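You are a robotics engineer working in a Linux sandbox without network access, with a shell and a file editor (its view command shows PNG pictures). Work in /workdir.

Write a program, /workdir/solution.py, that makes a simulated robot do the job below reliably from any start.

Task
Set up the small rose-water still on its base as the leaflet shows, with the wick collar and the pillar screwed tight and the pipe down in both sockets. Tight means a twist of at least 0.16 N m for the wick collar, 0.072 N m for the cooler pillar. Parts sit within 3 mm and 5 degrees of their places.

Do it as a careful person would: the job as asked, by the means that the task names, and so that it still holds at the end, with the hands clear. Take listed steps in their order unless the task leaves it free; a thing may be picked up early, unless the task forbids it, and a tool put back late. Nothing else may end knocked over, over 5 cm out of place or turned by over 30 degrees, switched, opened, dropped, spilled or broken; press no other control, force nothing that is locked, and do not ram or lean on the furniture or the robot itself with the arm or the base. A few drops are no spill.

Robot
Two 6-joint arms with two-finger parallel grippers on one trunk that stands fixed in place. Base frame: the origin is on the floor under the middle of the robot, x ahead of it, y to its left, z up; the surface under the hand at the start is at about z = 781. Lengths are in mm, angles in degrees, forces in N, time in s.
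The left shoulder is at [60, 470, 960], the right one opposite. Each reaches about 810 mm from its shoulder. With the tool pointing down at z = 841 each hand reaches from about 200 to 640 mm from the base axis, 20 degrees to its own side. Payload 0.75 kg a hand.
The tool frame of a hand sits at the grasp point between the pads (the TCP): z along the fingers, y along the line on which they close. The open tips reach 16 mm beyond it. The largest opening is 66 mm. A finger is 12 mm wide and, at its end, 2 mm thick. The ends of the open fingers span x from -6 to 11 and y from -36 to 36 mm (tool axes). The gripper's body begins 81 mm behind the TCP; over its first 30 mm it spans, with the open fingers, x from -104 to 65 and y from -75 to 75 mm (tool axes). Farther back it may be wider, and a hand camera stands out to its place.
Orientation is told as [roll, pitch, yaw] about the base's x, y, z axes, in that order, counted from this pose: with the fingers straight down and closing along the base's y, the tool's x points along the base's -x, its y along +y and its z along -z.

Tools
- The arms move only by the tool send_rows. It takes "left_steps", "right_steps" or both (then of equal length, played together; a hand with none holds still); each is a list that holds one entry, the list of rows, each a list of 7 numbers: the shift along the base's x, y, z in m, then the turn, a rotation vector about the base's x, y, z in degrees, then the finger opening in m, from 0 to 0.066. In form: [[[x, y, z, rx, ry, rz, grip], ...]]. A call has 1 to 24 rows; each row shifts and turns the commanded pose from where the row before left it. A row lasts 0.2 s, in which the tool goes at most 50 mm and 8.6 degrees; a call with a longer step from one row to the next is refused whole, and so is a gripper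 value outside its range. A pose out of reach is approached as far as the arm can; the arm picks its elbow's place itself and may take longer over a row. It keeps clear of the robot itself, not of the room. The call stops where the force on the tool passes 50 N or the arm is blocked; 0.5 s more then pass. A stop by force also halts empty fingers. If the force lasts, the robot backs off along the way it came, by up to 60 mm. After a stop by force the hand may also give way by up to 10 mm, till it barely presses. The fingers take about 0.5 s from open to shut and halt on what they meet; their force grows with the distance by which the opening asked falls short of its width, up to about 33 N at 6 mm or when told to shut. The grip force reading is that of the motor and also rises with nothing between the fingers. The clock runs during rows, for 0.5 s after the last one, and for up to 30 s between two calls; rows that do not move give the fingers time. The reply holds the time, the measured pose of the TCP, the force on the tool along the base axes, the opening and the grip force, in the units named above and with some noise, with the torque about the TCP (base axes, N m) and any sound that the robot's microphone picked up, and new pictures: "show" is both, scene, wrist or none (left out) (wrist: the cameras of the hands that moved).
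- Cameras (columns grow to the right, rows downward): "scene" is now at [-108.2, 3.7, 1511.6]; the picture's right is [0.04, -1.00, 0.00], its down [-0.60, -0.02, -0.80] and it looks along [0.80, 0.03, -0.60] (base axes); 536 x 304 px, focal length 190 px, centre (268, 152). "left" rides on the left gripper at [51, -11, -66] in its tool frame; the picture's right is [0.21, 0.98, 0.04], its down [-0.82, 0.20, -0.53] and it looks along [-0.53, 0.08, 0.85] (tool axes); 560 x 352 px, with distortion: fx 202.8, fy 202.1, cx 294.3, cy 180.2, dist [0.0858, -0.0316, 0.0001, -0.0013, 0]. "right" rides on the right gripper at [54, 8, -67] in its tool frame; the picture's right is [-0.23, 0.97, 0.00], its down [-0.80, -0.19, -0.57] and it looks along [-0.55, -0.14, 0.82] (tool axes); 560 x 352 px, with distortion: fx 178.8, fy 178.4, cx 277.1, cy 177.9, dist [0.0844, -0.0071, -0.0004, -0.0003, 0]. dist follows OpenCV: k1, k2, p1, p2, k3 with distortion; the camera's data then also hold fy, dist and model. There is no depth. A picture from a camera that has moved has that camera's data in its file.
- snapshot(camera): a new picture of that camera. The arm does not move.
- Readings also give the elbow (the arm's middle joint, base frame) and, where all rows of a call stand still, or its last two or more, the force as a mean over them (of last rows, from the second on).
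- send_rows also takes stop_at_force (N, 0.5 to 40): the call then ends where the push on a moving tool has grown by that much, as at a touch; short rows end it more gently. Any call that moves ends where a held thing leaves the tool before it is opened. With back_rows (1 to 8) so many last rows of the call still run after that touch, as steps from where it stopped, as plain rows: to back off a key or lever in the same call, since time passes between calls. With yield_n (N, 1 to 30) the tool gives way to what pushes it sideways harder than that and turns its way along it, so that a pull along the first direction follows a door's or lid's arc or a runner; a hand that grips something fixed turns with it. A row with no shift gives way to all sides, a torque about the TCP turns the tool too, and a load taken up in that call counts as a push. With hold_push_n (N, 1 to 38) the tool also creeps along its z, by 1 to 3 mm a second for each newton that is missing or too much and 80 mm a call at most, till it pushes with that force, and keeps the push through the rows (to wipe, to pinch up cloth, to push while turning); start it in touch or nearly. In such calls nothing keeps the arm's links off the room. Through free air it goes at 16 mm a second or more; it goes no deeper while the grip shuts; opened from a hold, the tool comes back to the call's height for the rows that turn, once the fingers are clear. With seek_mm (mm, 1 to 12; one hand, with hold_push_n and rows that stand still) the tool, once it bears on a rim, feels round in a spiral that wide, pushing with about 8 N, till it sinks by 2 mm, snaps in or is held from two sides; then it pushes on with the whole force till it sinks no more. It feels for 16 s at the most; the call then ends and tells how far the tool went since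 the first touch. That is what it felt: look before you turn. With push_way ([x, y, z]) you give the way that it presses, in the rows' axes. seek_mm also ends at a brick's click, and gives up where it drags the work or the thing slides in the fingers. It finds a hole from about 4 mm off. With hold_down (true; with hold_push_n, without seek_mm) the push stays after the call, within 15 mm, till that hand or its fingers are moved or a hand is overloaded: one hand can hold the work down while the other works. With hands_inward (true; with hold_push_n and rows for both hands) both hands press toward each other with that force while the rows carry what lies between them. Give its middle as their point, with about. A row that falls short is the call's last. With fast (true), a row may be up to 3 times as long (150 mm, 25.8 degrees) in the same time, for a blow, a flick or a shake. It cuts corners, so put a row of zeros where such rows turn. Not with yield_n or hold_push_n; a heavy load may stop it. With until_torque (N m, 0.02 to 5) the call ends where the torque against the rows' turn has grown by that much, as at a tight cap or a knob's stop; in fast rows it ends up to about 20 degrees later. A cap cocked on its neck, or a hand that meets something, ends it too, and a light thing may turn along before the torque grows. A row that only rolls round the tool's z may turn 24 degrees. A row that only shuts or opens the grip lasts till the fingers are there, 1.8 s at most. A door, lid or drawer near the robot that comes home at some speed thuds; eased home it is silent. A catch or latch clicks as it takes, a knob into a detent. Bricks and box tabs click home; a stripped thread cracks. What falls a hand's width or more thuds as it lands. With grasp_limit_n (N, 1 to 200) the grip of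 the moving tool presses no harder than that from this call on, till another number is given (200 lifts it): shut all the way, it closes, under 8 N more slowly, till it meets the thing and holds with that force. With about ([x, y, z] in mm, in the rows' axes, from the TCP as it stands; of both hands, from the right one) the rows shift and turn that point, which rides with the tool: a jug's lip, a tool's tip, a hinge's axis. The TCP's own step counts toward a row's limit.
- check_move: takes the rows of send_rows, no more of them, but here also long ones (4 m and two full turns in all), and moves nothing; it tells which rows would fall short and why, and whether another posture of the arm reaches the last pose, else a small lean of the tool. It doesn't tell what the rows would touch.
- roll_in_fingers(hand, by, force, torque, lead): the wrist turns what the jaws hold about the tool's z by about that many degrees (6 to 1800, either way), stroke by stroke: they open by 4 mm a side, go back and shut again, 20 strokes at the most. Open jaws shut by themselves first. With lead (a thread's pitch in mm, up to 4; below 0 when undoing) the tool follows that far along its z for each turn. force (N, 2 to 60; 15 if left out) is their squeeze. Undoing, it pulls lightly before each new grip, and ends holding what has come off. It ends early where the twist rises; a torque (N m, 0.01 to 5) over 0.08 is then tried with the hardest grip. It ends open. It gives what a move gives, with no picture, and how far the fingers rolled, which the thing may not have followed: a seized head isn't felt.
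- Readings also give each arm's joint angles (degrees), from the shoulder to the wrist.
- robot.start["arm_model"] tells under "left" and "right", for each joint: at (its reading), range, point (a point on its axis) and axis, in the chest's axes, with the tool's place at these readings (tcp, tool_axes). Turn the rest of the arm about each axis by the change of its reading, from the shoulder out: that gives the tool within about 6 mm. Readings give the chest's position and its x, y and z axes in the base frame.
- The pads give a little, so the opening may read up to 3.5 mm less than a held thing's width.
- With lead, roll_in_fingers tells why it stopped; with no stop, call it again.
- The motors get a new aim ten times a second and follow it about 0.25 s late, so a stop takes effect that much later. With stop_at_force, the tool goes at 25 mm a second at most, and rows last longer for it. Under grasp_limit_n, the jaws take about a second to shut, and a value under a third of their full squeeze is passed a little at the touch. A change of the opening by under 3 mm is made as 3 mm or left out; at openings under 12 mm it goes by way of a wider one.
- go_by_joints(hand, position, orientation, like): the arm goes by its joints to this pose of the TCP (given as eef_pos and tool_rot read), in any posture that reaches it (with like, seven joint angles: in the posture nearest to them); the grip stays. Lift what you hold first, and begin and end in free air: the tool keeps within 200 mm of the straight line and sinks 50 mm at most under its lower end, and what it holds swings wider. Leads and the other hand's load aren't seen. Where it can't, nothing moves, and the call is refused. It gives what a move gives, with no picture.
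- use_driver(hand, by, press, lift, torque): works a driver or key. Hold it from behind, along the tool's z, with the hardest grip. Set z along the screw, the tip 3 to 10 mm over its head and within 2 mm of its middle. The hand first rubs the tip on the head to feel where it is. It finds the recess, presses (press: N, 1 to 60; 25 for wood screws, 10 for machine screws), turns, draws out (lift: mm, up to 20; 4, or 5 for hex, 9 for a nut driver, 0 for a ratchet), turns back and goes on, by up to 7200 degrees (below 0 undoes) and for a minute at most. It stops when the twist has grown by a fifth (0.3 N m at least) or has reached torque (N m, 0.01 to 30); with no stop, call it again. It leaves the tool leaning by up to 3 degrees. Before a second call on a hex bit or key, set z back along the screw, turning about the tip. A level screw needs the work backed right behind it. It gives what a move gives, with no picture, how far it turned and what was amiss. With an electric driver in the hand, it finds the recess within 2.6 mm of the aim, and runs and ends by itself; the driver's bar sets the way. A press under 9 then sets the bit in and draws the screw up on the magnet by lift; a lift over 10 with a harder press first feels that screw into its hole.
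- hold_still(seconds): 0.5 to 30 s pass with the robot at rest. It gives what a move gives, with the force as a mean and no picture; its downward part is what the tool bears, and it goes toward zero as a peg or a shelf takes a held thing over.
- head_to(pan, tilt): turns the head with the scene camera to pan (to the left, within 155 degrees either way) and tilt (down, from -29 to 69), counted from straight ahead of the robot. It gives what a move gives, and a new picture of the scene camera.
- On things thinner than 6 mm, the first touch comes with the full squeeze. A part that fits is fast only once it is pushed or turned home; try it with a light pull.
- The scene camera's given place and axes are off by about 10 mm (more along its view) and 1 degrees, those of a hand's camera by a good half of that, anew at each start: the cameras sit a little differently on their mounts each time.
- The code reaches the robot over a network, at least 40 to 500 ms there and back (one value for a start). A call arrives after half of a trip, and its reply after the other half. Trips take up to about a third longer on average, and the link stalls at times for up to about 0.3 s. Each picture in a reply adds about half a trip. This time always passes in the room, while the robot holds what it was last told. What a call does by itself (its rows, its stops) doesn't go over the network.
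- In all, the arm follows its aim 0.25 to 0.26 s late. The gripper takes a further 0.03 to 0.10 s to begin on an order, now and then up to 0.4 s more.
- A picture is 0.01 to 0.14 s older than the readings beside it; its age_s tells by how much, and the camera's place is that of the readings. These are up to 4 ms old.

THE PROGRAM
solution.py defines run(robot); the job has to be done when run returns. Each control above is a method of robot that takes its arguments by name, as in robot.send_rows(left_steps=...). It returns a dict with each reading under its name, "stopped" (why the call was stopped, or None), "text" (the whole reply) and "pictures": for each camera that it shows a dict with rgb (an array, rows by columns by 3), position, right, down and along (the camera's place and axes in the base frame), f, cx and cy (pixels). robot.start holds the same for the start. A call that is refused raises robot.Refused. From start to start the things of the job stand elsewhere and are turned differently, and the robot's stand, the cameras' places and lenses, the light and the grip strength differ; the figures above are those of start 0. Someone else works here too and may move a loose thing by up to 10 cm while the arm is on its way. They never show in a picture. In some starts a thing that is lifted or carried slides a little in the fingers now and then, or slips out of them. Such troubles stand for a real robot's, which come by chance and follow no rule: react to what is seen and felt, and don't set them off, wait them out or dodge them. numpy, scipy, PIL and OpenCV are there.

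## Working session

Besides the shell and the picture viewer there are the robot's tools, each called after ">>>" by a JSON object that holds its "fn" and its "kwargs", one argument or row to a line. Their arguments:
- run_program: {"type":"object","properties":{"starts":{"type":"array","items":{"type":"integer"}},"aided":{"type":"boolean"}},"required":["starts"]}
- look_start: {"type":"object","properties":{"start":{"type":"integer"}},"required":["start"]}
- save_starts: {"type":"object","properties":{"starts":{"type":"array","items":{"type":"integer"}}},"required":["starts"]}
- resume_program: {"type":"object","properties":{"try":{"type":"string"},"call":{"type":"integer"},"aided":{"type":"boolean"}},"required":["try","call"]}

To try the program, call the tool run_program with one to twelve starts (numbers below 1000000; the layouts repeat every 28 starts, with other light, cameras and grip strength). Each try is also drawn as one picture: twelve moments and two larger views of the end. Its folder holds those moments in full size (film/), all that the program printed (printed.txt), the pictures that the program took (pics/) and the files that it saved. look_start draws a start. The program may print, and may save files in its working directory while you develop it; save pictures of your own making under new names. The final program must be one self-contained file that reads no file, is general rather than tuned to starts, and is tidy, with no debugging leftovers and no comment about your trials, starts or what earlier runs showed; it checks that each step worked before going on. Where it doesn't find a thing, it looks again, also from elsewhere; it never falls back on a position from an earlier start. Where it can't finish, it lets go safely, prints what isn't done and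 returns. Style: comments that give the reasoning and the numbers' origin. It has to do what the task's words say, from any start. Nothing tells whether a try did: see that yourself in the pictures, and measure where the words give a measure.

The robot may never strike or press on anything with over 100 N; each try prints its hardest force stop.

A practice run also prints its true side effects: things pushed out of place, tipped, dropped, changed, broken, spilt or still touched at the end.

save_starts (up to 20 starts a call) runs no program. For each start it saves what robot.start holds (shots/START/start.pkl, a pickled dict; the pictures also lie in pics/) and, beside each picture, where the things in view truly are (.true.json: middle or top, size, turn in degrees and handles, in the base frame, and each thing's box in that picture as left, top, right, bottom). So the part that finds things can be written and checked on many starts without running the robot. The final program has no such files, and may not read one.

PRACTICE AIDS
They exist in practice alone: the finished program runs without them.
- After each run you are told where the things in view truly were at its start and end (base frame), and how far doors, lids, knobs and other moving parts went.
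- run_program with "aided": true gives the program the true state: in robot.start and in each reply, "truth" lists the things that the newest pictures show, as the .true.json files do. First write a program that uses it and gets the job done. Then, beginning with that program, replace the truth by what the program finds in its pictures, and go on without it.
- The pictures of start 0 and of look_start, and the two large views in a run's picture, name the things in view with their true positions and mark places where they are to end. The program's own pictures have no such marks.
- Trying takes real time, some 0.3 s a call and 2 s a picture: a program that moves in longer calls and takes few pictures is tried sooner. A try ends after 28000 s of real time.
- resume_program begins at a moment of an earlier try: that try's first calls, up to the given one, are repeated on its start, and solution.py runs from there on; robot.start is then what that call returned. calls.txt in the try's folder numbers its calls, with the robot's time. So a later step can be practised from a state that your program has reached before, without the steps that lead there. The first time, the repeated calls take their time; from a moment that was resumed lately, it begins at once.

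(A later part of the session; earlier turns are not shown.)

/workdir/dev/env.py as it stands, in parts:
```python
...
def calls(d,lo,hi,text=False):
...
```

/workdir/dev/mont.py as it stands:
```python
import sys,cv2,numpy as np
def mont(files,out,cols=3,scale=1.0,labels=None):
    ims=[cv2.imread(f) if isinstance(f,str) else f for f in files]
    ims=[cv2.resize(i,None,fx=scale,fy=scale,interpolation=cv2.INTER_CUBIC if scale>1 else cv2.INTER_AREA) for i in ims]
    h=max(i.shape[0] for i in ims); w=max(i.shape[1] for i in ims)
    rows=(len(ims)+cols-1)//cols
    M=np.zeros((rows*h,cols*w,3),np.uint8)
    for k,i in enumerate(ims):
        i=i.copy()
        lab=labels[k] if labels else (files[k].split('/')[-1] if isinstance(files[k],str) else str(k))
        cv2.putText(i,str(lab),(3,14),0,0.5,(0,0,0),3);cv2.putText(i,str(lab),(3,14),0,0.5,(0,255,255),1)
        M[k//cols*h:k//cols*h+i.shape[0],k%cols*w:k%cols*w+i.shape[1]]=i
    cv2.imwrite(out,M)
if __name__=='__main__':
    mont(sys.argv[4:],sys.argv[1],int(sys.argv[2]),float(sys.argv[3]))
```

```bash
cd /workdir; cat dev/rec.py; cat dev/env.py; cat dev/pics.py; ls runs/040_start14/pics | awk -F_ '$1>=0' | wc -l; sed -n 1,40p src/f_scene.py
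```

```text
# ---- dev only: recorder
import pickle, time, sys, os, glob
np.set_printoptions(linewidth=200, suppress=True, precision=2)
exec(open('/workdir/dev/tr.py').read())
class Rec:
    def __init__(s, robot):
        s.r = robot; s.start = robot.start; s.Refused = robot.Refused
        s.f = open('log.pkl', 'wb'); s.n = 0; s.put('start', {}, robot.start)
        s.truth = {}; s.see(robot.start)
    def see(s, r):
        for t in r.get('truth') or []: s.truth[t['name']] = t
        if r.get('heard'): dbg('SOUND', s.n, r['heard'])
    def put(s, name, a, r):
        pickle.dump((name, a, r), s.f); s.f.flush()
    def __getattr__(s, name):
        def f(**a):
            r = getattr(s.r, name)(**a); s.n += 1; s.put(name, a, r); s.see(r); return r
        return f
_dbg = open('dbg.txt', 'w')
def dbg(*a): print(*a, file=_dbg, flush=True)
def keep(job, views, errors, landmarks, sightings):
    pickle.dump((errors, landmarks, sightings, [v.frame for v in views]), open('cal2.pkl', 'wb')); dbg('sightings', sightings.astype(int))
def truth(job, arm, thing=None):
    T = job.rig.robot.truth
    if not T: return
    thing = thing or arm.load
    dbg('     TRUE', job.rig.robot.n, true_off(thing.name, T))
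def mark(job, what, name):
    pickle.dump(pack(job), open(f'st_{job.rig.robot.n:04d}.pkl', 'wb')); dbg('==', what, name, 'call', job.rig.robot.n, 't', job.rig.reply['time_s'])
def report(job):
    mark(job, 'end', ''); r = job.rig.robot
    if r.truth:
        r.snapshot(camera='scene')
        for n in SEATS: dbg('FINAL', true_off(n, r.truth))
def _explore(job, plain=Job.explore):
    r = job.rig.robot
    if r.start['time_s'] < 1: return plain(job)
    for f in sorted(glob.glob('/workdir/runs/*/st_*.pkl'))[::-1]:
        S = pickle.load(open(f, 'rb'))
        if abs(S['t'] - r.start['time_s']) < 20 and all(norm(np.array(S['p'][h]) - r.start[h + '_eef_pos']) < 8 for h in HANDS) and S['start'] == os.getcwd().split('start')[-1]: break
    else: raise Exception('no state')
    dbg('resumed', f); unpack(job, S); r.n = int(f[-8:-4]); r.truth = {**S['truth'], **r.truth} if r.truth or 'truth' in r.start else {}
    for a in job.arms: job.rig.snapshot(a.hand)
Job.explore = _explore
import sys,glob,pickle,time,json,os
sys.path.insert(0,'/workdir/dev')
for _f in sorted(glob.glob('/workdir/src/*.py')): exec(compile(open(_f).read(),_f,'exec'))
from mont import mont
np.set_printoptions(linewidth=200,suppress=True,precision=2)
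def load(d):
    L=[]; f=open(d+'/log.pkl','rb')
    while True:
        try: L.append(pickle.load(f))
        except Exception: return L
def truths(L):
    T={}
    for _,_,r in L:
        for t in r.get('truth') or []: T[t['name']]=t
    return T
def dbg(*a): print(*a)
def mkview(n,r,errs,state=None):
    if state is not None: r=dict(state,pictures=r['pictures'])
    v=View(n,r)
    if n in HANDS: v.tool,v.frame=v.placed(errs[n])
    return v
def plane(v,o,ex,ey,xr,yr,z=4,grid=10):
    X,Y=np.meshgrid(np.arange(xr[0],xr[1],1/z),np.arange(yr[1],yr[0],-1/z))
    im=cv2.remap(v.rgb[...,::-1],v.pixels(o+X[...,None]*ex+Y[...,None]*ey).astype(np.float32),None,cv2.INTER_CUBIC)
    if grid:
        for x in range(int(np.ceil(xr[0]/grid))*grid,int(xr[1]),grid):
            for y in range(int(np.ceil(yr[0]/grid))*grid,int(yr[1]),grid):
                c=(int((x-xr[0])*z),int((yr[1]-y)*z)); cv2.drawMarker(im,c,(255,255,0) if x and y else (0,0,255),0,9 if x%50==0 and y%50==0 else 3)
    return im
exec(open('/workdir/dev/tr.py').read())
def overlay(v,ts,half,z,others=(),c=None):
    ts=ts if isinstance(ts,list) else [ts]
    c=ts[0].middle if c is None else c; d=unit(c-v.eye); ex=unit(np.cross(d,UP)); ey=np.cross(ex,d); im=plane(v,c,ex,ey,(-half,half),(-half,half),z,0)
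    for k,t in enumerate(ts):
        p=t.at(visible_outline(t,v,[o for o in [*ts,*others] if o is not t])[0])-v.eye; p=p[p@d>1]; p=p*(norm(c-v.eye)/(p@d))[:,None]
        for x,y in zip(p@ex,p@ey): cv2.circle(im,(int((x+half)*z*4),int((half-y)*z*4)),3,[(255,255,0),(0,255,0),(255,0,255)][k%3],-1,cv2.LINE_AA,2)
    return im
def survey_of(d):
    """calibrated survey views of a run (cached), with its truth"""
    d=sorted(glob.glob(f'/workdir/runs/{d.replace("s","*_start")}'))[-1]; L=load(d); T=truths(L[:13]); views=[]
    for name,a,r in L[1:13]: views+=[View(n,r) for n in r['pictures']]
    if not os.path.exists(d+'/cal2.pkl'):
        r=calibrate(views); pickle.dump((*r,[v.frame for v in views]),open(d+'/cal2.pkl','wb'))
    errs,marks,cnt,fr=pickle.load(open(d+'/cal2.pkl','rb'))
    for v,f in zip(views,fr):
        v.frame=f
        if v.name in HANDS: v.tool=v.placed(errs[v.name])[0]
    return [v for v in views if v.name in HANDS],errs,T,marks,cnt
def rdir(d): return sorted(glob.glob(f'/workdir/runs/{d.replace("s","*_start")}'))[-1]
def state(d,n=None):
    d=rdir(d); f=sorted(glob.glob(d+'/st_*.pkl'))[-1] if n is None else f'{d}/st_{n:04d}.pkl'; S=pickle.load(open(f,'rb'))
    class Rb: start=S['reply']; truth=S['truth']
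    job=Job(Rb); unpack(job,S); return job
def calls(d,lo,hi,text=False):
    L=load(rdir(d))
    for i in range(lo,hi+1):
        n,a,r=L[i]
        if n=='send_rows':
            for h in HANDS:
                if h+'_steps' in a:
                    s=np.array(a[h+'_steps'][0]); print(i,h[0],len(s),(s[:,:3].sum(0)*1000).round(),s[:,3:6].sum(0).round(),round(s[-1,6]*1e3),'gap',r[h+'_finger_gap'],r['time_s'],np.round(r[h+'_eef_pos']),np.delete(r[h+'_joint angles'],2).round(),'F',np.round(r[h+'_contact_force']),r['stopped'] or '')
        else: print(i,n,r.get('stopped') or '')
        if text: print('   ',[l for l in r['text'].split('\n') if not l.startswith(('left','right','time','chest','head'))])
    return L
def views_of(d,lo,hi,job,L=None):
    L=L or load(rdir(d)); errs={a.hand:a.errors for a in job.arms}; st={}; out=[]
    for i,(n,a,r) in enumerate(L[:hi+1]):
        st={**st,**r}
        if i>=lo: out+=[mkview(k,r,errs,st) for k in r.get('pictures',{}) if k in HANDS]
    return out
from env import *
ims=[];lab=[]
for a in sys.argv[2:]:
    r0,k=a.split(':'); r=sorted(glob.glob(f'/workdir/runs/{r0.replace("s","*_start")}'))[-1]; L=load(r)
    for p in k.split(','):
        if p[0]=='f':
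            i=cv2.imread(glob.glob(f'{r}/film/{int(p[1:]):02d}_*.png')[0]); ims.append(cv2.resize(i,None,fx=352/i.shape[0],fy=352/i.shape[0])); lab.append(r0+':'+p)
        else:
            lo,hi=map(int,(p.split('-')*2)[:2])
            for i in range(lo,min(hi+1,len(L))):
                for n,pc in L[i][2].get('pictures',{}).items():
                    im=np.asarray(pc['rgb'],np.uint8)[...,::-1]; ims.append(np.ascontiguousarray(im if n=='scene' else im[::-1,::-1])); lab.append(f'{r0}:{i}{n[0]}')
if sys.argv[1]=='c': mont([i[130:330,170:390] for i in ims],'/workdir/dev/m1.png',min(4,len(ims)),1.8,lab)
else: mont(ims,'/workdir/dev/m1.png',min(3,len(ims)),float(sys.argv[1]),lab)
648
# ======================================================================================
# Finding the things on the table
# ======================================================================================

class Seat:
    """Where a part belongs in the frame of the part that bears it, how far it goes down into or over that,
    and which of its own points leads the way. A screwed part goes the last `thread` mm by turning."""

    def __init__(self, parent, place, depth, lead=(0, 0, 0), thread=0.0, pitch=0.0, torque=0.0):
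        self.parent, self.place, self.depth, self.lead = parent, np.array(place, float), depth, np.array(lead, float)
        self.thread, self.pitch, self.torque = thread, pitch, torque


SEATS = {       # in the leaflet's order
    "burner": Seat("base", (*BURNER_WELL, 13), 8.7),
    "collar": Seat("burner", (0, 0, 26.3), 8.7, thread=6.7, pitch=2.0, torque=0.16),
    "ring": Seat("base", (*BURNER_WELL, 20.6), 8.2),
    "pot": Seat("ring", (0, 0, 60.3), 7.6),
    "basket": Seat("pot", (0, 0, 38.5), 46.1),
    "head": Seat("pot", (0, 0, 75), 9.6),
    "pillar": Seat("base", (*STUD, 20.3), 12.6, thread=4.1, pitch=1.0, torque=0.072),
    "bottle": Seat("base", (*BOTTLE_WELL, 13), 8.7),
    "funnel": Seat("bottle", (0, 0, 58.9), 15.6),
    "drum": Seat("pillar", (0, -EYE[1], 102.5), 31.9, EYE),
    "pipe": Seat("base", (9.5, 0, 194.5), 17),
}
COVERS = {"burner": "ring", "collar": "ring", "ring": "pot", "basket": "head", "pillar": "drum"}
HOLE_DEPTHS = {"drum": 12.0, "pillar": 18.0, "pipe": 18.0, "funnel": 16.0}    # these stand in holes of their board
GRID_STEP = 6.0       # the edge evidence forgives about 3 mm at the distance of the survey pictures
TABLE_GRID = np.mgrid[230:830:GRID_STEP, -780:780:GRID_STEP].reshape(2, -1).T     # all that the hands can reach
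SURE = 0.33           # share of the outline: true fits have 0.4 to 0.9, false ones seldom over 0.25


def spots_near(centre, reach, height):
    return np.insert(TABLE_GRID[norm(TABLE_GRID - centre[:2]) < reach], 2, height, axis=1)


def lying_turns(shape):
    """The turns in which a shape can lie: those in which its centre of mass is lower than in the turns nearby."""
    tilt, roll = np.meshgrid(np.arange(0, 181, 3), [0] if shape.round else np.arange(0, 360, 10))
```

```bash
cd /workdir/dev; cat tr.py; python3 pics.py 0.9 040s14:975-1006; python3 -c "
from env import *
L=calls('040s14',978,1003,False)
for i in range(978,1004):
    for t in L[i][2].get('truth') or []:
        if 'pillar' in t['name'] or 'drum' in t['name']: print(i,t)
" | cut -c1-260
```

```text
TN={'base':'still base','burner':'spirit burner','collar':'wick collar','ring':'stove ring','pot':'still pot','basket':'petal basket','head':'onion head','pillar':'cooler pillar','bottle':'receiver bottle','funnel':'drip funnel','drum':'cooler drum','pipe':'swan neck pipe'}
TN2={**TN,'lamp':'spirit burner'}
def tthing(n,T):
    t=T[TN[n]]; s=T['still base']['size'][0]/318; Rz=about(2,t['yaw'])
    if t['tilt']>20: Rz=Rz@about(0,t['tilt'])
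    return Thing(n,pose(np.array(t['centre'])-s*Rz@SHAPES[n].middle,Rz),s)
def true_off(n,T):
    p=SEATS[n].parent if n=='collar' else 'base'
    if TN[n] not in T or TN[p] not in T: return n+' ?'
    t,b=T[TN[n]],T[TN[p]]; s=T['still base']['size'][0]/318
    if n=='collar':
        return f"{n} dist-seat {norm(np.subtract(t['centre'],b['centre']))-s*(26.3+12.75-17.5):.1f} yaw {wrap(t['yaw']-b['yaw']):.0f} tilt {t['tilt']:.0f}/{b['tilt']:.0f}"
    at=np.zeros(3); k=n
    while k!='base': at+=SEATS[k].place; k=SEATS[k].parent
    B=tthing('base',T); B.frame=moved(B.frame,2*UP); d=(np.array(t['centre'])-B.at(at+SHAPES[n].middle))@B.frame[:3,:3]
    return f"{n} {d.round(1)} yaw {wrap(t['yaw']-b['yaw']):.0f} tilt {t['tilt']:.0f} base {b['centre'][0]:.0f},{b['centre'][1]:.0f},{b['yaw']:.0f}"
def pack(job):
    rig,sc=job.rig,job.scene; nm=lambda c: c and (c.name if isinstance(c,Thing) else c.hand)
    S=dict(t=rig.reply['time_s'],p={h:rig.reply[h+'_eef_pos'] for h in HANDS},start=os.getcwd().split('start')[-1],truth=rig.robot.truth,reply={k:v for k,v in rig.reply.items() if k!='pictures'},
      scene={k:v for k,v in sc.__dict__.items() if k not in('things','lost','boards')},things={n:(t.frame,t.scale,nm(t.carrier)) for n,t in sc.things.items()},lost=[t.name for t in sc.lost],boards=[(b.frame,b.half) for b in sc.boards],
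      job={k:v for k,v in job.__dict__.items() if k not in('rig','scene','arms','doubted')},rng=RANDOM.bit_generator.state)
    for h,a in rig.arms.items(): S[h]={k:(nm(v) if k=='load' else v) for k,v in a.__dict__.items() if k not in('rig','view')}
    return S
def unpack(job,S):
    rig,sc=job.rig,job.scene; sc.__dict__.update(S['scene']); job.__dict__.update(S['job']); sc.things={n:Thing(n,*v[:2]) for n,v in S['things'].items()}
    sc.lost={sc.things[n] for n in S['lost']}; sc.boards=[Slab(*b) for b in S['boards']]; RANDOM.bit_generator.state=S['rng']
    for h,a in rig.arms.items(): a.__dict__.update(S[h]); a.load=sc.things.get(a.load)
    for n,t in sc.things.items(): t.ride_on({**sc.things,**rig.arms}.get(S['things'][n][2]))
978 r 1 [ 1. -1. -0.] [ 0. -0. -0.] 0 gap 21.2 1449.0 [ 512.  -24. 1017.] [ 50.  34.  58. -22.  53.  35.] F [-4. -4.  1.] 
979 r 1 [ 1. -1. -0.] [-0.  0. -0.] 0 gap 21.2 1449.8 [ 514.  -26. 1017.] [ 50.  34.  58. -22.  53.  35.] F [-10. -13.  -4.] 
980 r 1 [-3.  2.  0.] [-0.  0.  0.] 0 gap 21.2 1450.7 [ 514.  -26. 1017.] [ 50.  34.  58. -22.  52.  35.] F [5. 6. 6.] 
981 r 2 [-2.  0. -2.] [-0.  0.  0.] 0 gap 21.2 1451.8 [ 512.  -24. 1015.] [ 50.  34.  59. -22.  52.  35.] F [-3. -4. -0.] 
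982 r 2 [ 1. -2. -2.] [-0.  0. -0.] 0 gap 21.2 1452.8 [ 511.  -24. 1013.] [ 50.  34.  59. -22.  52.  35.] F [-8. -9. -1.] 
983 r 2 [ 2. -2. -2.] [-0.  0. -0.] 0 gap 21.2 1453.9 [ 511.  -25. 1012.] [ 50.  34.  59. -22.  52.  36.] F [5. 8. 8.] 
984 r 2 [ 1. -1. -2.] [-0.  0. -0.] 0 gap 21.2 1454.9 [ 510.  -25. 1009.] [ 50.  34.  60. -22.  52.  36.] F [6. 8. 7.] 
985 r 2 [ 1. -1. -3.] [ 0. -0. -0.] 0 gap 21.0 1455.9 [ 513.  -28. 1006.] [ 50.  34.  60. -22.  51.  36.] F [1. 3. 3.] 
986 r 3 [-4.  4. -6.] [ 0. -0.  0.] 0 gap 21.0 1457.1 [ 513.  -26. 1005.] [ 50.  34.  60. -23.  51.  37.] F [2. 3. 6.] 
987 r 3 [-0.  1. -6.] [-0.  0.  0.] 0 gap 20.8 1458.3 [ 511.  -25. 1000.] [ 50.  34.  61. -23.  50.  37.] F [2. 3. 6.] 
988 r 3 [ 3. -4. -5.] [-0.  0. -0.] 0 gap 20.8 1459.5 [512. -26. 996.] [ 50.  34.  62. -23.  49.  37.] F [2. 2. 7.] 
989 r 2 [ 1. -1. -4.] [-0. -0. -0.] 0 gap 20.6 1460.8 [512. -26. 995.] [ 50.  34.  62. -24.  49.  38.] F [-0.  2.  8.] 
990 r 1 [1. 1. 2.] [ 0. -0. -0.] 0 gap 20.8 1461.6 [512. -26. 994.] [ 50.  34.  62. -24.  49.  38.] F [-13. -12.   1.] 
991 r 1 [-1. -1. -4.] [-0.  0. -0.] 0 gap 20.8 1462.5 [511. -26. 992.] [ 50.  34.  63. -24.  49.  38.] F [-6. -3.  6.] 
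992 r 2 [ 1. -1. -3.] [-0. -0. -0.] 0 gap 20.6 1463.6 [510. -26. 990.] [ 50.  34.  63. -24.  49.  38.] F [-6. -2.  7.] 
993 r 2 [ 3. -1. -2.] [ 0. -0. -0.] 0 gap 20.6 1464.6 [512. -25. 990.] [ 50.  34.  63. -24.  48.  38.] F [-7. -0.  9.] 
994 r 1 [ 1. -1. -1.] [-0.  0. -0.] 0 gap 20.6 1465.4 [513. -25. 989.] [ 50.  34.  63. -24.  48.  38.] F [-4.  3. 11.] 
995 r 2 [-0. -2. -2.] [-0.  0. -0.] 0 gap 20.6 1466.4 [513. -26. 986.] [ 50.  34.  63. -24.  48.  38.] F [-5.  1.  8.] 
996 r 1 [-0. -1. -2.] [-0.  0. -0.] 0 gap 20.6 1467.2 [512. -26. 986.] [ 50.  34.  63. -24.  48.  39.] F [-1.  9. 14.] 
997 r 1 [-5.  9. 14.] [ 2. -1.  1.] 0 gap 20.6 1468.1 [511. -25. 985.] [ 50.  34.  64. -24.  48.  39.] F [-1.  1.  2.] 
998 r 2 [0. 0. 0.] [0. 0. 0.] 35 gap 34.6 1469.3 [511. -25. 985.] [ 50.  34.  64. -24.  48.  39.] F [1. 3. 4.] 
999 r 10 [-32.  -9.  69.] [ 2. -1.  1.] 35 gap 34.6 1471.9 [ 485.  -31. 1036.] [ 52.  28.  65. -24.  52.  39.] F [11. 14.  3.] 
1000 snapshot 
1001 r 24 [ 89. -51. -68.] [ 69.  81. -61.] 35 gap 34.6 1477.8 [572. -86. 989.] [23. 43. 56. 61. 62. 75.] F [4. 2. 4.] 
1002 r 1 [0. 0. 0.] [0. 0. 0.] 35 gap 34.6 1478.7 [572. -85. 989.] [23. 43. 57. 61. 62. 75.] F [5. 1. 3.] 
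1003 snapshot 
978 {'name': 'cooler drum', 'centre': [523.0, -5.0, 981.0], 'size': [55.0, 91.0, 85.0], 'yaw': -74.0, 'tilt': 1, 'foot_top_z': [938.0, 1024.0]}
978 {'name': 'cooler pillar', 'centre': [561.0, -1.0, 886.0], 'size': [17.0, 17.0, 158.0], 'yaw': -65.0, 'tilt': 0, 'foot_top_z': [806.0, 965.0]}
979 {'name': 'cooler drum', 'centre': [526.0, -7.0, 981.0], 'size': [55.0, 91.0, 85.0], 'yaw': -74.0, 'tilt': 1, 'foot_top_z': [938.0, 1024.0]}
979 {'name': 'cooler pillar', 'centre': [561.0, -1.0, 886.0], 'size': [17.0, 17.0, 158.0], 'yaw': -65.0, 'tilt': 0, 'foot_top_z': [806.0, 965.0]}
980 {'name': 'cooler drum', 'centre': [526.0, -6.0, 981.0], 'size': [55.0, 91.0, 85.0], 'yaw': -75.0, 'tilt': 1, 'foot_top_z': [938.0, 1024.0]}
980 {'name': 'cooler pillar', 'centre': [561.0, -1.0, 886.0], 'size': [17.0, 17.0, 158.0], 'yaw': -65.0, 'tilt': 0, 'foot_top_z': [806.0, 965.0]}
981 {'name': 'cooler drum', 'centre': [525.0, -5.0, 979.0], 'size': [55.0, 91.0, 85.0], 'yaw': -75.0, 'tilt': 3, 'foot_top_z': [935.0, 1024.0]}
981 {'name': 'cooler pillar', 'centre': [561.0, -1.0, 886.0], 'size': [17.0, 17.0, 158.0], 'yaw': -65.0, 'tilt': 0, 'foot_top_z': [806.0, 965.0]}
982 {'name': 'cooler drum', 'centre': [525.0, -5.0, 979.0], 'size': [55.0, 91.0, 85.0], 'yaw': -76.0, 'tilt': 4, 'foot_top_z': [933.0, 1024.0]}
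982 {'name': 'cooler pillar', 'centre': [561.0, -1.0, 886.0], 'size': [17.0, 17.0, 158.0], 'yaw': -65.0, 'tilt': 0, 'foot_top_z': [806.0, 965.0]}
983 {'name': 'cooler drum', 'centre': [526.0, -4.0, 978.0], 'size': [55.0, 91.0, 85.0], 'yaw': -76.0, 'tilt': 5, 'foot_top_z': [932.0, 1025.0]}
983 {'name': 'cooler pillar', 'centre': [561.0, -1.0, 886.0], 'size': [17.0, 17.0, 158.0], 'yaw': -65.0, 'tilt': 0, 'foot_top_z': [806.0, 965.0]}
984 {'name': 'cooler drum', 'centre': [528.0, -4.0, 976.0], 'size': [55.0, 91.0, 85.0], 'yaw': -78.0, 'tilt': 10, 'foot_top_z': [926.0, 1026.0]}
984 {'name': 'cooler pillar', 'centre': [561.0, -1.0, 886.0], 'size': [17.0, 17.0, 158.0], 'yaw': -65.0, 'tilt': 0, 'foot_top_z': [806.0, 965.0]}
985 {'name': 'cooler drum', 'centre': [532.0, -7.0, 975.0], 'size': [55.0, 91.0, 85.0], 'yaw': -80.0, 'tilt': 13, 'foot_top_z': [922.0, 1027.0]}
985 {'name': 'cooler pillar', 'centre': [561.0, -1.0, 886.0], 'size': [17.0, 17.0, 158.0], 'yaw': -65.0, 'tilt': 0, 'foot_top_z': [806.0, 965.0]}
986 {'name': 'cooler drum', 'centre': [532.0, -6.0, 974.0], 'size': [55.0, 91.0, 85.0], 'yaw': -81.0, 'tilt': 15, 'foot_top_z': [920.0, 1028.0]}
986 {'name': 'cooler pillar', 'centre': [561.0, -1.0, 886.0], 'size': [17.0, 17.0, 158.0], 'yaw': -65.0, 'tilt': 0, 'foot_top_z': [806.0, 965.0]}
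987 {'name': 'cooler drum', 'centre': [533.0, -3.0, 971.0], 'size': [55.0, 91.0, 85.0], 'yaw': -83.0, 'tilt': 20, 'foot_top_z': [914.0, 1029.0]}
987 {'name': 'cooler pillar', 'centre': [561.0, -1.0, 886.0], 'size': [17.0, 17.0, 158.0], 'yaw': -65.0, 'tilt': 0, 'foot_top_z': [806.0, 965.0]}
988 {'name': 'cooler drum', 'centre': [535.0, -4.0, 968.0], 'size': [55.0, 91.0, 85.0], 'yaw': -84.0, 'tilt': 23, 'foot_top_z': [909.0, 1028.0]}
988 {'name': 'cooler pillar', 'centre': [561.0, -1.0, 886.0], 'size': [17.0, 17.0, 158.0], 'yaw': -65.0, 'tilt': 0, 'foot_top_z': [806.0, 965.0]}
989 {'name': 'cooler drum', 'centre': [535.0, -4.0, 968.0], 'size': [55.0, 91.0, 85.0], 'yaw': -84.0, 'tilt': 24, 'foot_top_z': [908.0, 1028.0]}
989 {'name': 'cooler pillar', 'centre': [561.0, -1.0, 886.0], 'size': [17.0, 17.0, 158.0], 'yaw': -65.0, 'tilt': 0, 'foot_top_z': [806.0, 965.0]}
990 {'name': 'cooler drum', 'centre': [536.0, -4.0, 968.0], 'size': [55.0, 91.0, 85.0], 'yaw': -84.0, 'tilt': 25, 'foot_top_z': [908.0, 1028.0]}
990 {'name': 'cooler pillar', 'centre': [561.0, -1.0, 886.0], 'size': [17.0, 17.0, 158.0], 'yaw': -65.0, 'tilt': 0, 'foot_top_z': [806.0, 965.0]}
991 {'name': 'cooler drum', 'centre': [536.0, -4.0, 967.0], 'size': [55.0, 91.0, 85.0], 'yaw': -84.0, 'tilt': 27, 'foot_top_z': [906.0, 1029.0]}
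991 {'name': 'cooler pillar', 'centre': [561.0, -1.0, 886.0], 'size': [17.0, 17.0, 158.0], 'yaw': -65.0, 'tilt': 0, 'foot_top_z': [806.0, 965.0]}
992 {'name': 'cooler drum', 'centre': [535.0, -4.0, 966.0], 'size': [55.0, 91.0, 85.0], 'yaw': -84.0, 'tilt': 29, 'foot_top_z': [904.0, 1029.0]}
992 {'name': 'cooler pillar', 'centre': [561.0, -1.0, 886.0], 'size': [17.0, 17.0, 158.0], 'yaw': -65.0, 'tilt': 0, 'foot_top_z': [806.0, 965.0]}
993 {'name': 'cooler drum', 'centre': [537.0, -3.0, 966.0], 'size': [55.0, 91.0, 85.0], 'yaw': -84.0, 'tilt': 30, 'foot_top_z': [904.0, 1029.0]}
993 {'name': 'cooler pillar', 'centre': [562.0, -1.0, 886.0], 'size': [17.0, 17.0, 158.0], 'yaw': -65.0, 'tilt': 1, 'foot_top_z': [806.0, 965.0]}
994 {'name': 'cooler drum', 'centre': [538.0, -3.0, 966.0], 'size': [55.0, 91.0, 85.0], 'yaw': -84.0, 'tilt': 31, 'foot_top_z': [903.0, 1029.0]}
994 {'name': 'cooler pillar', 'centre': [563.0, -1.0, 886.0], 'size': [17.0, 17.0, 158.0], 'yaw': -65.0, 'tilt': 1, 'foot_top_z': [806.0, 965.0]}
995 {'name': 'cooler drum', 'centre': [539.0, -3.0, 964.0], 'size': [55.0, 91.0, 85.0], 'yaw': -84.0, 'tilt': 33, 'foot_top_z': [900.0, 1028.0]}
995 {'name': 'cooler pillar', 'centre': [564.0, -1.0, 886.0], 'size': [17.0, 17.0, 158.0], 'yaw': -65.0, 'tilt': 2, 'foot_top_z': [806.0, 965.0]}
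996 {'name': 'cooler drum', 'centre': [538.0, -3.0, 964.0], 'size': [55.0, 91.0, 85.0], 'yaw': -84.0, 'tilt': 33, 'foot_top_z': [900.0, 1028.0]}
996 {'name': 'cooler pillar', 'centre': [564.0, -1.0, 886.0], 'size': [17.0, 17.0, 158.0], 'yaw': -65.0, 'tilt': 2, 'foot_top_z': [806.0, 965.0]}
997 {'name': 'cooler drum', 'centre': [537.0, -2.0, 964.0], 'size': [55.0, 91.0, 85.0], 'yaw': -84.0, 'tilt': 34, 'foot_top_z': [900.0, 1028.0]}
997 {'name': 'cooler pillar', 'centre': [564.0, -1.0, 886.0], 'size': [17.0, 17.0, 158.0], 'yaw': -64.0, 'tilt': 0, 'foot_top_z': [806.0, 965.0]}
998 {'name': 'cooler drum', 'centre': [524.0, -1.0, 940.0], 'size': [55.0, 91.0, 85.0], 'yaw': -77.0, 'tilt': 86, 'foot_top_z': [888.0, 992.0]}
998 {'name': 'cooler pillar', 'centre': [564.0, -1.0, 886.0], 'size': [17.0, 17.0, 158.0], 'yaw': -64.0, 'tilt': 0, 'foot_top_z': [806.0, 965.0]}
999 {'name': 'cooler drum', 'centre': [524.0, -1.0, 940.0], 'size': [55.0, 91.0, 85.0], 'yaw': -77.0, 'tilt': 86, 'foot_top_z': [888.0, 992.0]}
999 {'name': 'cooler pillar', 'centre': [564.0, -1.0, 886.0], 'size': [17.0, 17.0, 158.0], 'yaw': -64.0, 'tilt': 0, 'foot_top_z': [806.0, 965.0]}
1000 {'name': 'cooler drum', 'centre': [524.0, -1.0, 940.0], 'size': [55.0, 91.0, 85.0], 'yaw': -77.0, 'tilt': 86, 'foot_top_z': [888.0, 992.0]}
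1000 {'name': 'cooler pillar', 'centre': [564.0, -1.0, 886.0], 'size': [17.0, 17.0, 158.0], 'yaw': -64.0, 'tilt': 0, 'foot_top_z': [806.0, 965.0]}
1001 {'name': 'cooler drum', 'centre': [524.0, -1.0, 940.0], 'size': [55.0, 91.0, 85.0], 'yaw': -77.0, 'tilt': 86, 'foot_top_z': [888.0, 992.0]}
1001 {'name': 'cooler pillar', 'centre': [564.0, -1.0, 886.0], 'size': [17.0, 17.0, 158.0], 'yaw': -64.0, 'tilt': 0, 'foot_top_z': [806.0, 965.0]}
1002 {'name': 'cooler drum', 'centre': [524.0, -1.0, 940.0], 'size': [55.0, 91.0, 85.0], 'yaw': -77.0, 'tilt': 86, 'foot_top_z': [888.0, 992.0]}
1002 {'name': 'cooler pillar', 'centre': [564.0, -1.0, 886.0], 'size': [17.0, 17.0, 158.0], 'yaw': -64.0, 'tilt': 0, 'foot_top_z': [806.0, 965.0]}
1003 {'name': 'cooler drum', 'centre': [524.0, -1.0, 940.0], 'size': [55.0, 91.0, 85.0], 'yaw': -77.0, 'tilt': 86, 'foot_top_z': [888.0, 992.0]}
1003 {'name': 'cooler pillar', 'centre': [564.0, -1.0, 886.0], 'size': [17.0, 17.0, 158.0], 'yaw': -64.0, 'tilt': 0, 'foot_top_z': [806.0, 965.0]}
```

View /workdir/dev/m1.png

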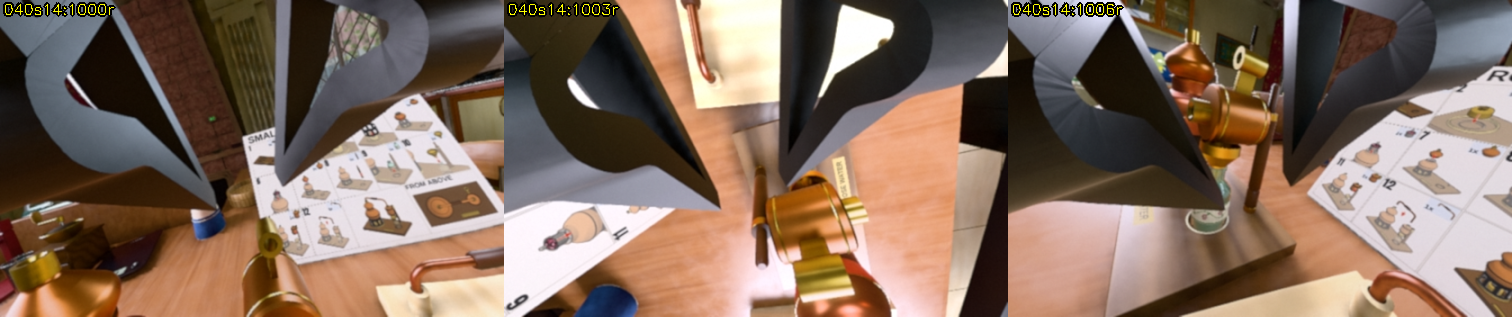

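```bash
cd /workdir; cat src/e_fit.py; cd dev; python3 pics.py 0.9 040s14:966-974 040s17:1026-1033 040s20:1036-1043
```

```text
# ======================================================================================
# Fitting shapes to the edges in pictures
# ======================================================================================

class Thing:
    def __init__(self, name, frame, scale=1.0):
        self.name, self.shape, self.scale = name, SHAPES[name], scale
        self.carrier, self.local = None, frame

    @property
    def frame(self):
        return self.carrier.frame @ self.local if self.carrier else self.local

    @frame.setter
    def frame(self, frame):
        self.local = inverse(self.carrier.frame) @ frame if self.carrier else frame

    def ride_on(self, carrier):
        """From now on this thing goes where the carrier goes."""
        frame, self.carrier = self.frame, carrier
        self.frame = frame

    def goes_with(self, other):
        return self is other or bool(self.carrier and self.carrier.goes_with(other))

    @property
    def root(self):
        """The lowest thing of the stack that this one is part of."""
        return self.carrier.root if isinstance(self.carrier, Thing) else self

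    def at(self, points):
        frame = self.frame
        return (self.scale * np.asarray(points, float)) @ frame[:3, :3].T + frame[:3, 3]

    @property
    def middle(self):
        return self.at(self.shape.middle)


def edge_code(pixels, normals):
    """Place and direction of edge points in one vector; 15 degrees weigh as much as a pixel and a half."""
    return np.c_[pixels, 3 * (normals[:, 0] ** 2 - normals[:, 1] ** 2), 6 * normals[:, 0] * normals[:, 1]]


def picture_edges(rgb):
    """Ridges of the colour gradient, to a fraction of a pixel: places, normals and strengths."""
    smooth = cv2.GaussianBlur(rgb.astype(np.float32), None, 0.6)
    gx, gy = (cv2.Scharr(smooth, -1, *order, scale=1 / 32) for order in ((1, 0), (0, 1)))
    xx, xy, yy = ((a * b).mean(2) for a, b in ((gx, gx), (gx, gy), (gy, gy)))
    strength = np.sqrt((xx + yy) / 2 + np.hypot((xx - yy) / 2, xy))
    rows, columns = np.nonzero(strength > 3)
    angle = np.arctan2(2 * xy, xx - yy)[rows, columns] / 2
    normals, pixels = np.c_[np.cos(angle), np.sin(angle)], np.c_[columns, rows]
    before, here, after = (ndimage.map_coordinates(strength.T, (pixels + k * normals).T, order=1) for k in (-1, 0, 1))
    ridge = (here > before) & (here >= after)
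    offset = (after - before)[ridge] / (4 * here - 2 * before - 2 * after)[ridge]
    return pixels[ridge] + offset[:, None] * normals[ridge], normals[ridge], here[ridge]


DIRECTIONS = 12


def edge_evidence(rgb):
    """For each direction and pixel, how much nearer an edge of that direction is than chance has it there."""
    pixels, normals, strength = picture_edges(rgb)
    columns, rows = np.clip(np.rint(pixels), 0, np.array(rgb.shape[1::-1]) - 1).astype(int).T
    evidence = np.zeros((DIRECTIONS,) + rgb.shape[:2], np.float32)
    for k, layer in enumerate(evidence):
        off = wrap(2 * (heading(normals) - k * 180 / DIRECTIONS)) / 2
        layer[rows, columns] = np.minimum(strength / 10, 1) * np.exp(-(off / 20) ** 4)
        layer[:] = cv2.GaussianBlur(cv2.dilate(layer, np.ones((3, 3))), None, 0.6)
        layer -= cv2.blur(layer, (21, 21))
    return (100 * evidence).astype(np.int8)


def visible_outline(thing, view, others=()):
    """The edge points in sight of a thing and of what rides on it (in its own frame), their normals in the
    picture, and their lengths in pixels."""
    ends = []
    for member in (member for member in (thing, *others) if member.goes_with(thing)):
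        local, step = member.shape.outline(transform(inverse(member.frame), view.eye[None])[0] / member.scale)
        pairs = member.at(np.stack([local - step / 2, local + step / 2], 1))[view.sees(member.at(local))]
        for other in (thing, *others):
            ways = other.middle - view.eye, member.middle - view.eye
            if np.radians(angle_between(*ways)) < 1.3 * (other.shape.radius / norm(ways[0])
                                                         + member.shape.radius / norm(ways[1])):
                pairs = pairs[~hidden(view.eye, pairs.mean(1), other.at(other.shape.triangles))]
        ends.append(pairs)
    ends = np.vstack(ends)
    along = view.pixels(ends[:, 1]) - view.pixels(ends[:, 0])
    return (transform(inverse(thing.frame), ends.mean(1)) / thing.scale, unit(along)[:, ::-1] * [1, -1],
            np.minimum(norm(along), 3))


def fit(thing, views, spread, others=(), pivot=None, axes=np.eye(3), tolerance=3.0):
    """Draw the thing's outline onto the nearest edges of the pictures. `spread` is how far its shift (3),
    its turn about the pivot (3) and its size (in percent) may be off. Returns the share of the outline that
    the pictures bear out, and the outline's length in pixels."""
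    pivot = thing.shape.middle if pivot is None else pivot
    axes = block_diag(axes, axes, 1)
    stiffness = axes * np.maximum(spread, 1e-3) ** -2.0 @ axes.T
    total, matched, length = np.zeros(7), 0, 0
    for step in range(12):
        if step % 6 == 0:
            outlines = [(view, *visible_outline(thing, view, others)) for view in views]
        width = max(0.6, tolerance * 0.75 ** step)
        normal, pull, matched, length = stiffness, -stiffness @ total, 0, 0
        for view, local, across, weight in outlines:
            points = thing.at(local)
            pixels = view.pixels(points)
            tree, strength = view.edges
            distance, index = tree.query(edge_code(pixels, across))
            slope = ((view.pixels(points + 0.1 * np.eye(3)[:, None]) - pixels) * across).sum(-1).T / 0.1
            lever = points - thing.at(pivot)
            slope = np.c_[slope, np.radians(np.cross(lever, slope)), (lever * slope).sum(1) / 100]
            trust = weight * np.minimum(strength[index] / 10, 1) / (1 + (distance / width / 1.5) ** 2) ** 2
            # Neighbouring pixels share their errors, so about ten count as one measurement.
            weighted = slope.T * trust / (10 * width ** 2)
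            normal = normal + weighted @ slope
            pull = pull + weighted @ ((tree.data[index, :2] - pixels) * across).sum(1)
            matched += weight @ ((distance < 1.6) * np.minimum(strength[index] / 6, 1))
            length += weight.sum()
        change = np.linalg.solve(normal, pull)
        total += change
        place, rot = thing.at(pivot) + change[:3], turn(change[3:6]) @ thing.frame[:3, :3]
        thing.scale *= 1 + change[6] / 100
        thing.frame = pose(place - rot @ pivot * thing.scale, rot)
    return matched / max(length, 1), length


def edge_support(view, pairs):
    """The evidence for short edges, given by their two ends in the camera's frame, and which of them are in sight."""
    pixels = view.lens(pairs)
    rows, columns = cells_of(view.free, pixels[..., 0, :])
    across = np.rint((heading(pixels[..., 1, :] - pixels[..., 0, :]) + 90) * DIRECTIONS / 180).astype(int)
    free = view.free[rows, columns]
    return view.evidence[across % DIRECTIONS, rows, columns] * free / np.float32(100), free


def likeness(thing, frames, views, count=64):
    """For each frame, the mean evidence along the outlines that the thing would show there. It is quick and
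    coarse: 0.25 to 0.5 for the true frame, and mostly under 0.15 for a chance likeness."""
    total, seen = np.zeros(len(frames)), np.zeros(len(frames))
    rots = frames[:, :3, :3]
    middles = frames[:, :3, 3] + rots @ thing.shape.middle * thing.scale
    for view in views:
        some = np.nonzero(view.sees(middles) | (norm(middles - view.eye) < 150 + thing.shape.radius))[0]
        if not len(some):
            continue
        eye = np.einsum("nij,ni->nj", rots[some], view.eye - middles[some])
        cells = np.rint(np.c_[5 * unit(eye), np.log2(np.clip(norm(eye), 100, 300))]).astype(int)
        _, first, kind = np.unique(cells @ 12 ** np.arange(4), return_index=True, return_inverse=True)
        local = np.array([thing.shape.sketch(*cell)[:count].reshape(-1, 3).T for cell in cells[first]])[kind]
        placed = (inverse(view.frame)[:3] @ frames[some]).astype(np.float32)
        points = placed[..., :3] * np.float32(thing.scale) @ local + placed[..., 3:]
        evidence, free = edge_support(view, np.swapaxes(points, 1, 2).reshape(-1, count, 2, 3))
        weight = 300 / np.maximum(norm(eye), 150)       # near views tell more
        total[some] += weight * evidence.mean(1)
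        seen[some] += weight * free.mean(1)
    return total / (seen + 0.25 * len(views) ** 0.5)    # a glimpse does not count in full


def likeliest(thing, frames, views, count, keep):
    return frames[np.argsort(-likeness(thing, frames, views, count), kind="stable")[:max(keep, 1)]]


def shake(thing, views, reach, pivot=None, axes=np.eye(3), tries=400):
    """Put the thing at the likeliest of many random frames within a reach of shifts (3) and turns (3)."""
    pivot = thing.shape.middle if pivot is None else pivot
    for share, count in ((1, tries), (0.3, 150)):
        steps = RANDOM.uniform(-share, share, (count, 6)) * reach * (np.arange(count) > 0)[:, None]
        place = thing.at(pivot)
        frames = pose(place + steps[:, :3] @ axes.T, turn(steps[:, 3:] @ axes.T)) @ pose(-place) @ thing.frame
        thing.frame = likeliest(thing, frames, views, 64, 1)[0]


def match(thing, views, spread, reach, others=(), pivot=None, axes=np.eye(3)):
    """As fit(), but if a frame farther off, within `reach`, fits clearly better, then that one is taken."""
    first = thing.frame
    near, near_frame = fit(thing, views, [*spread, 0], others, pivot, axes), thing.frame
    thing.frame = first
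    shake(thing, views, reach, pivot, axes, 400 + 2400 // len(views))
    if norm(thing.at(thing.shape.edge) - transform(near_frame, thing.scale * thing.shape.edge)).max() > 1.5:
        far = fit(thing, views, [*spread, 0], others, pivot, axes)
        if far[0] > near[0] + 0.04 + 25 / max(far[1], 1):      # a short outline matches by chance more easily
            return far
    thing.frame = near_frame
    return near
```

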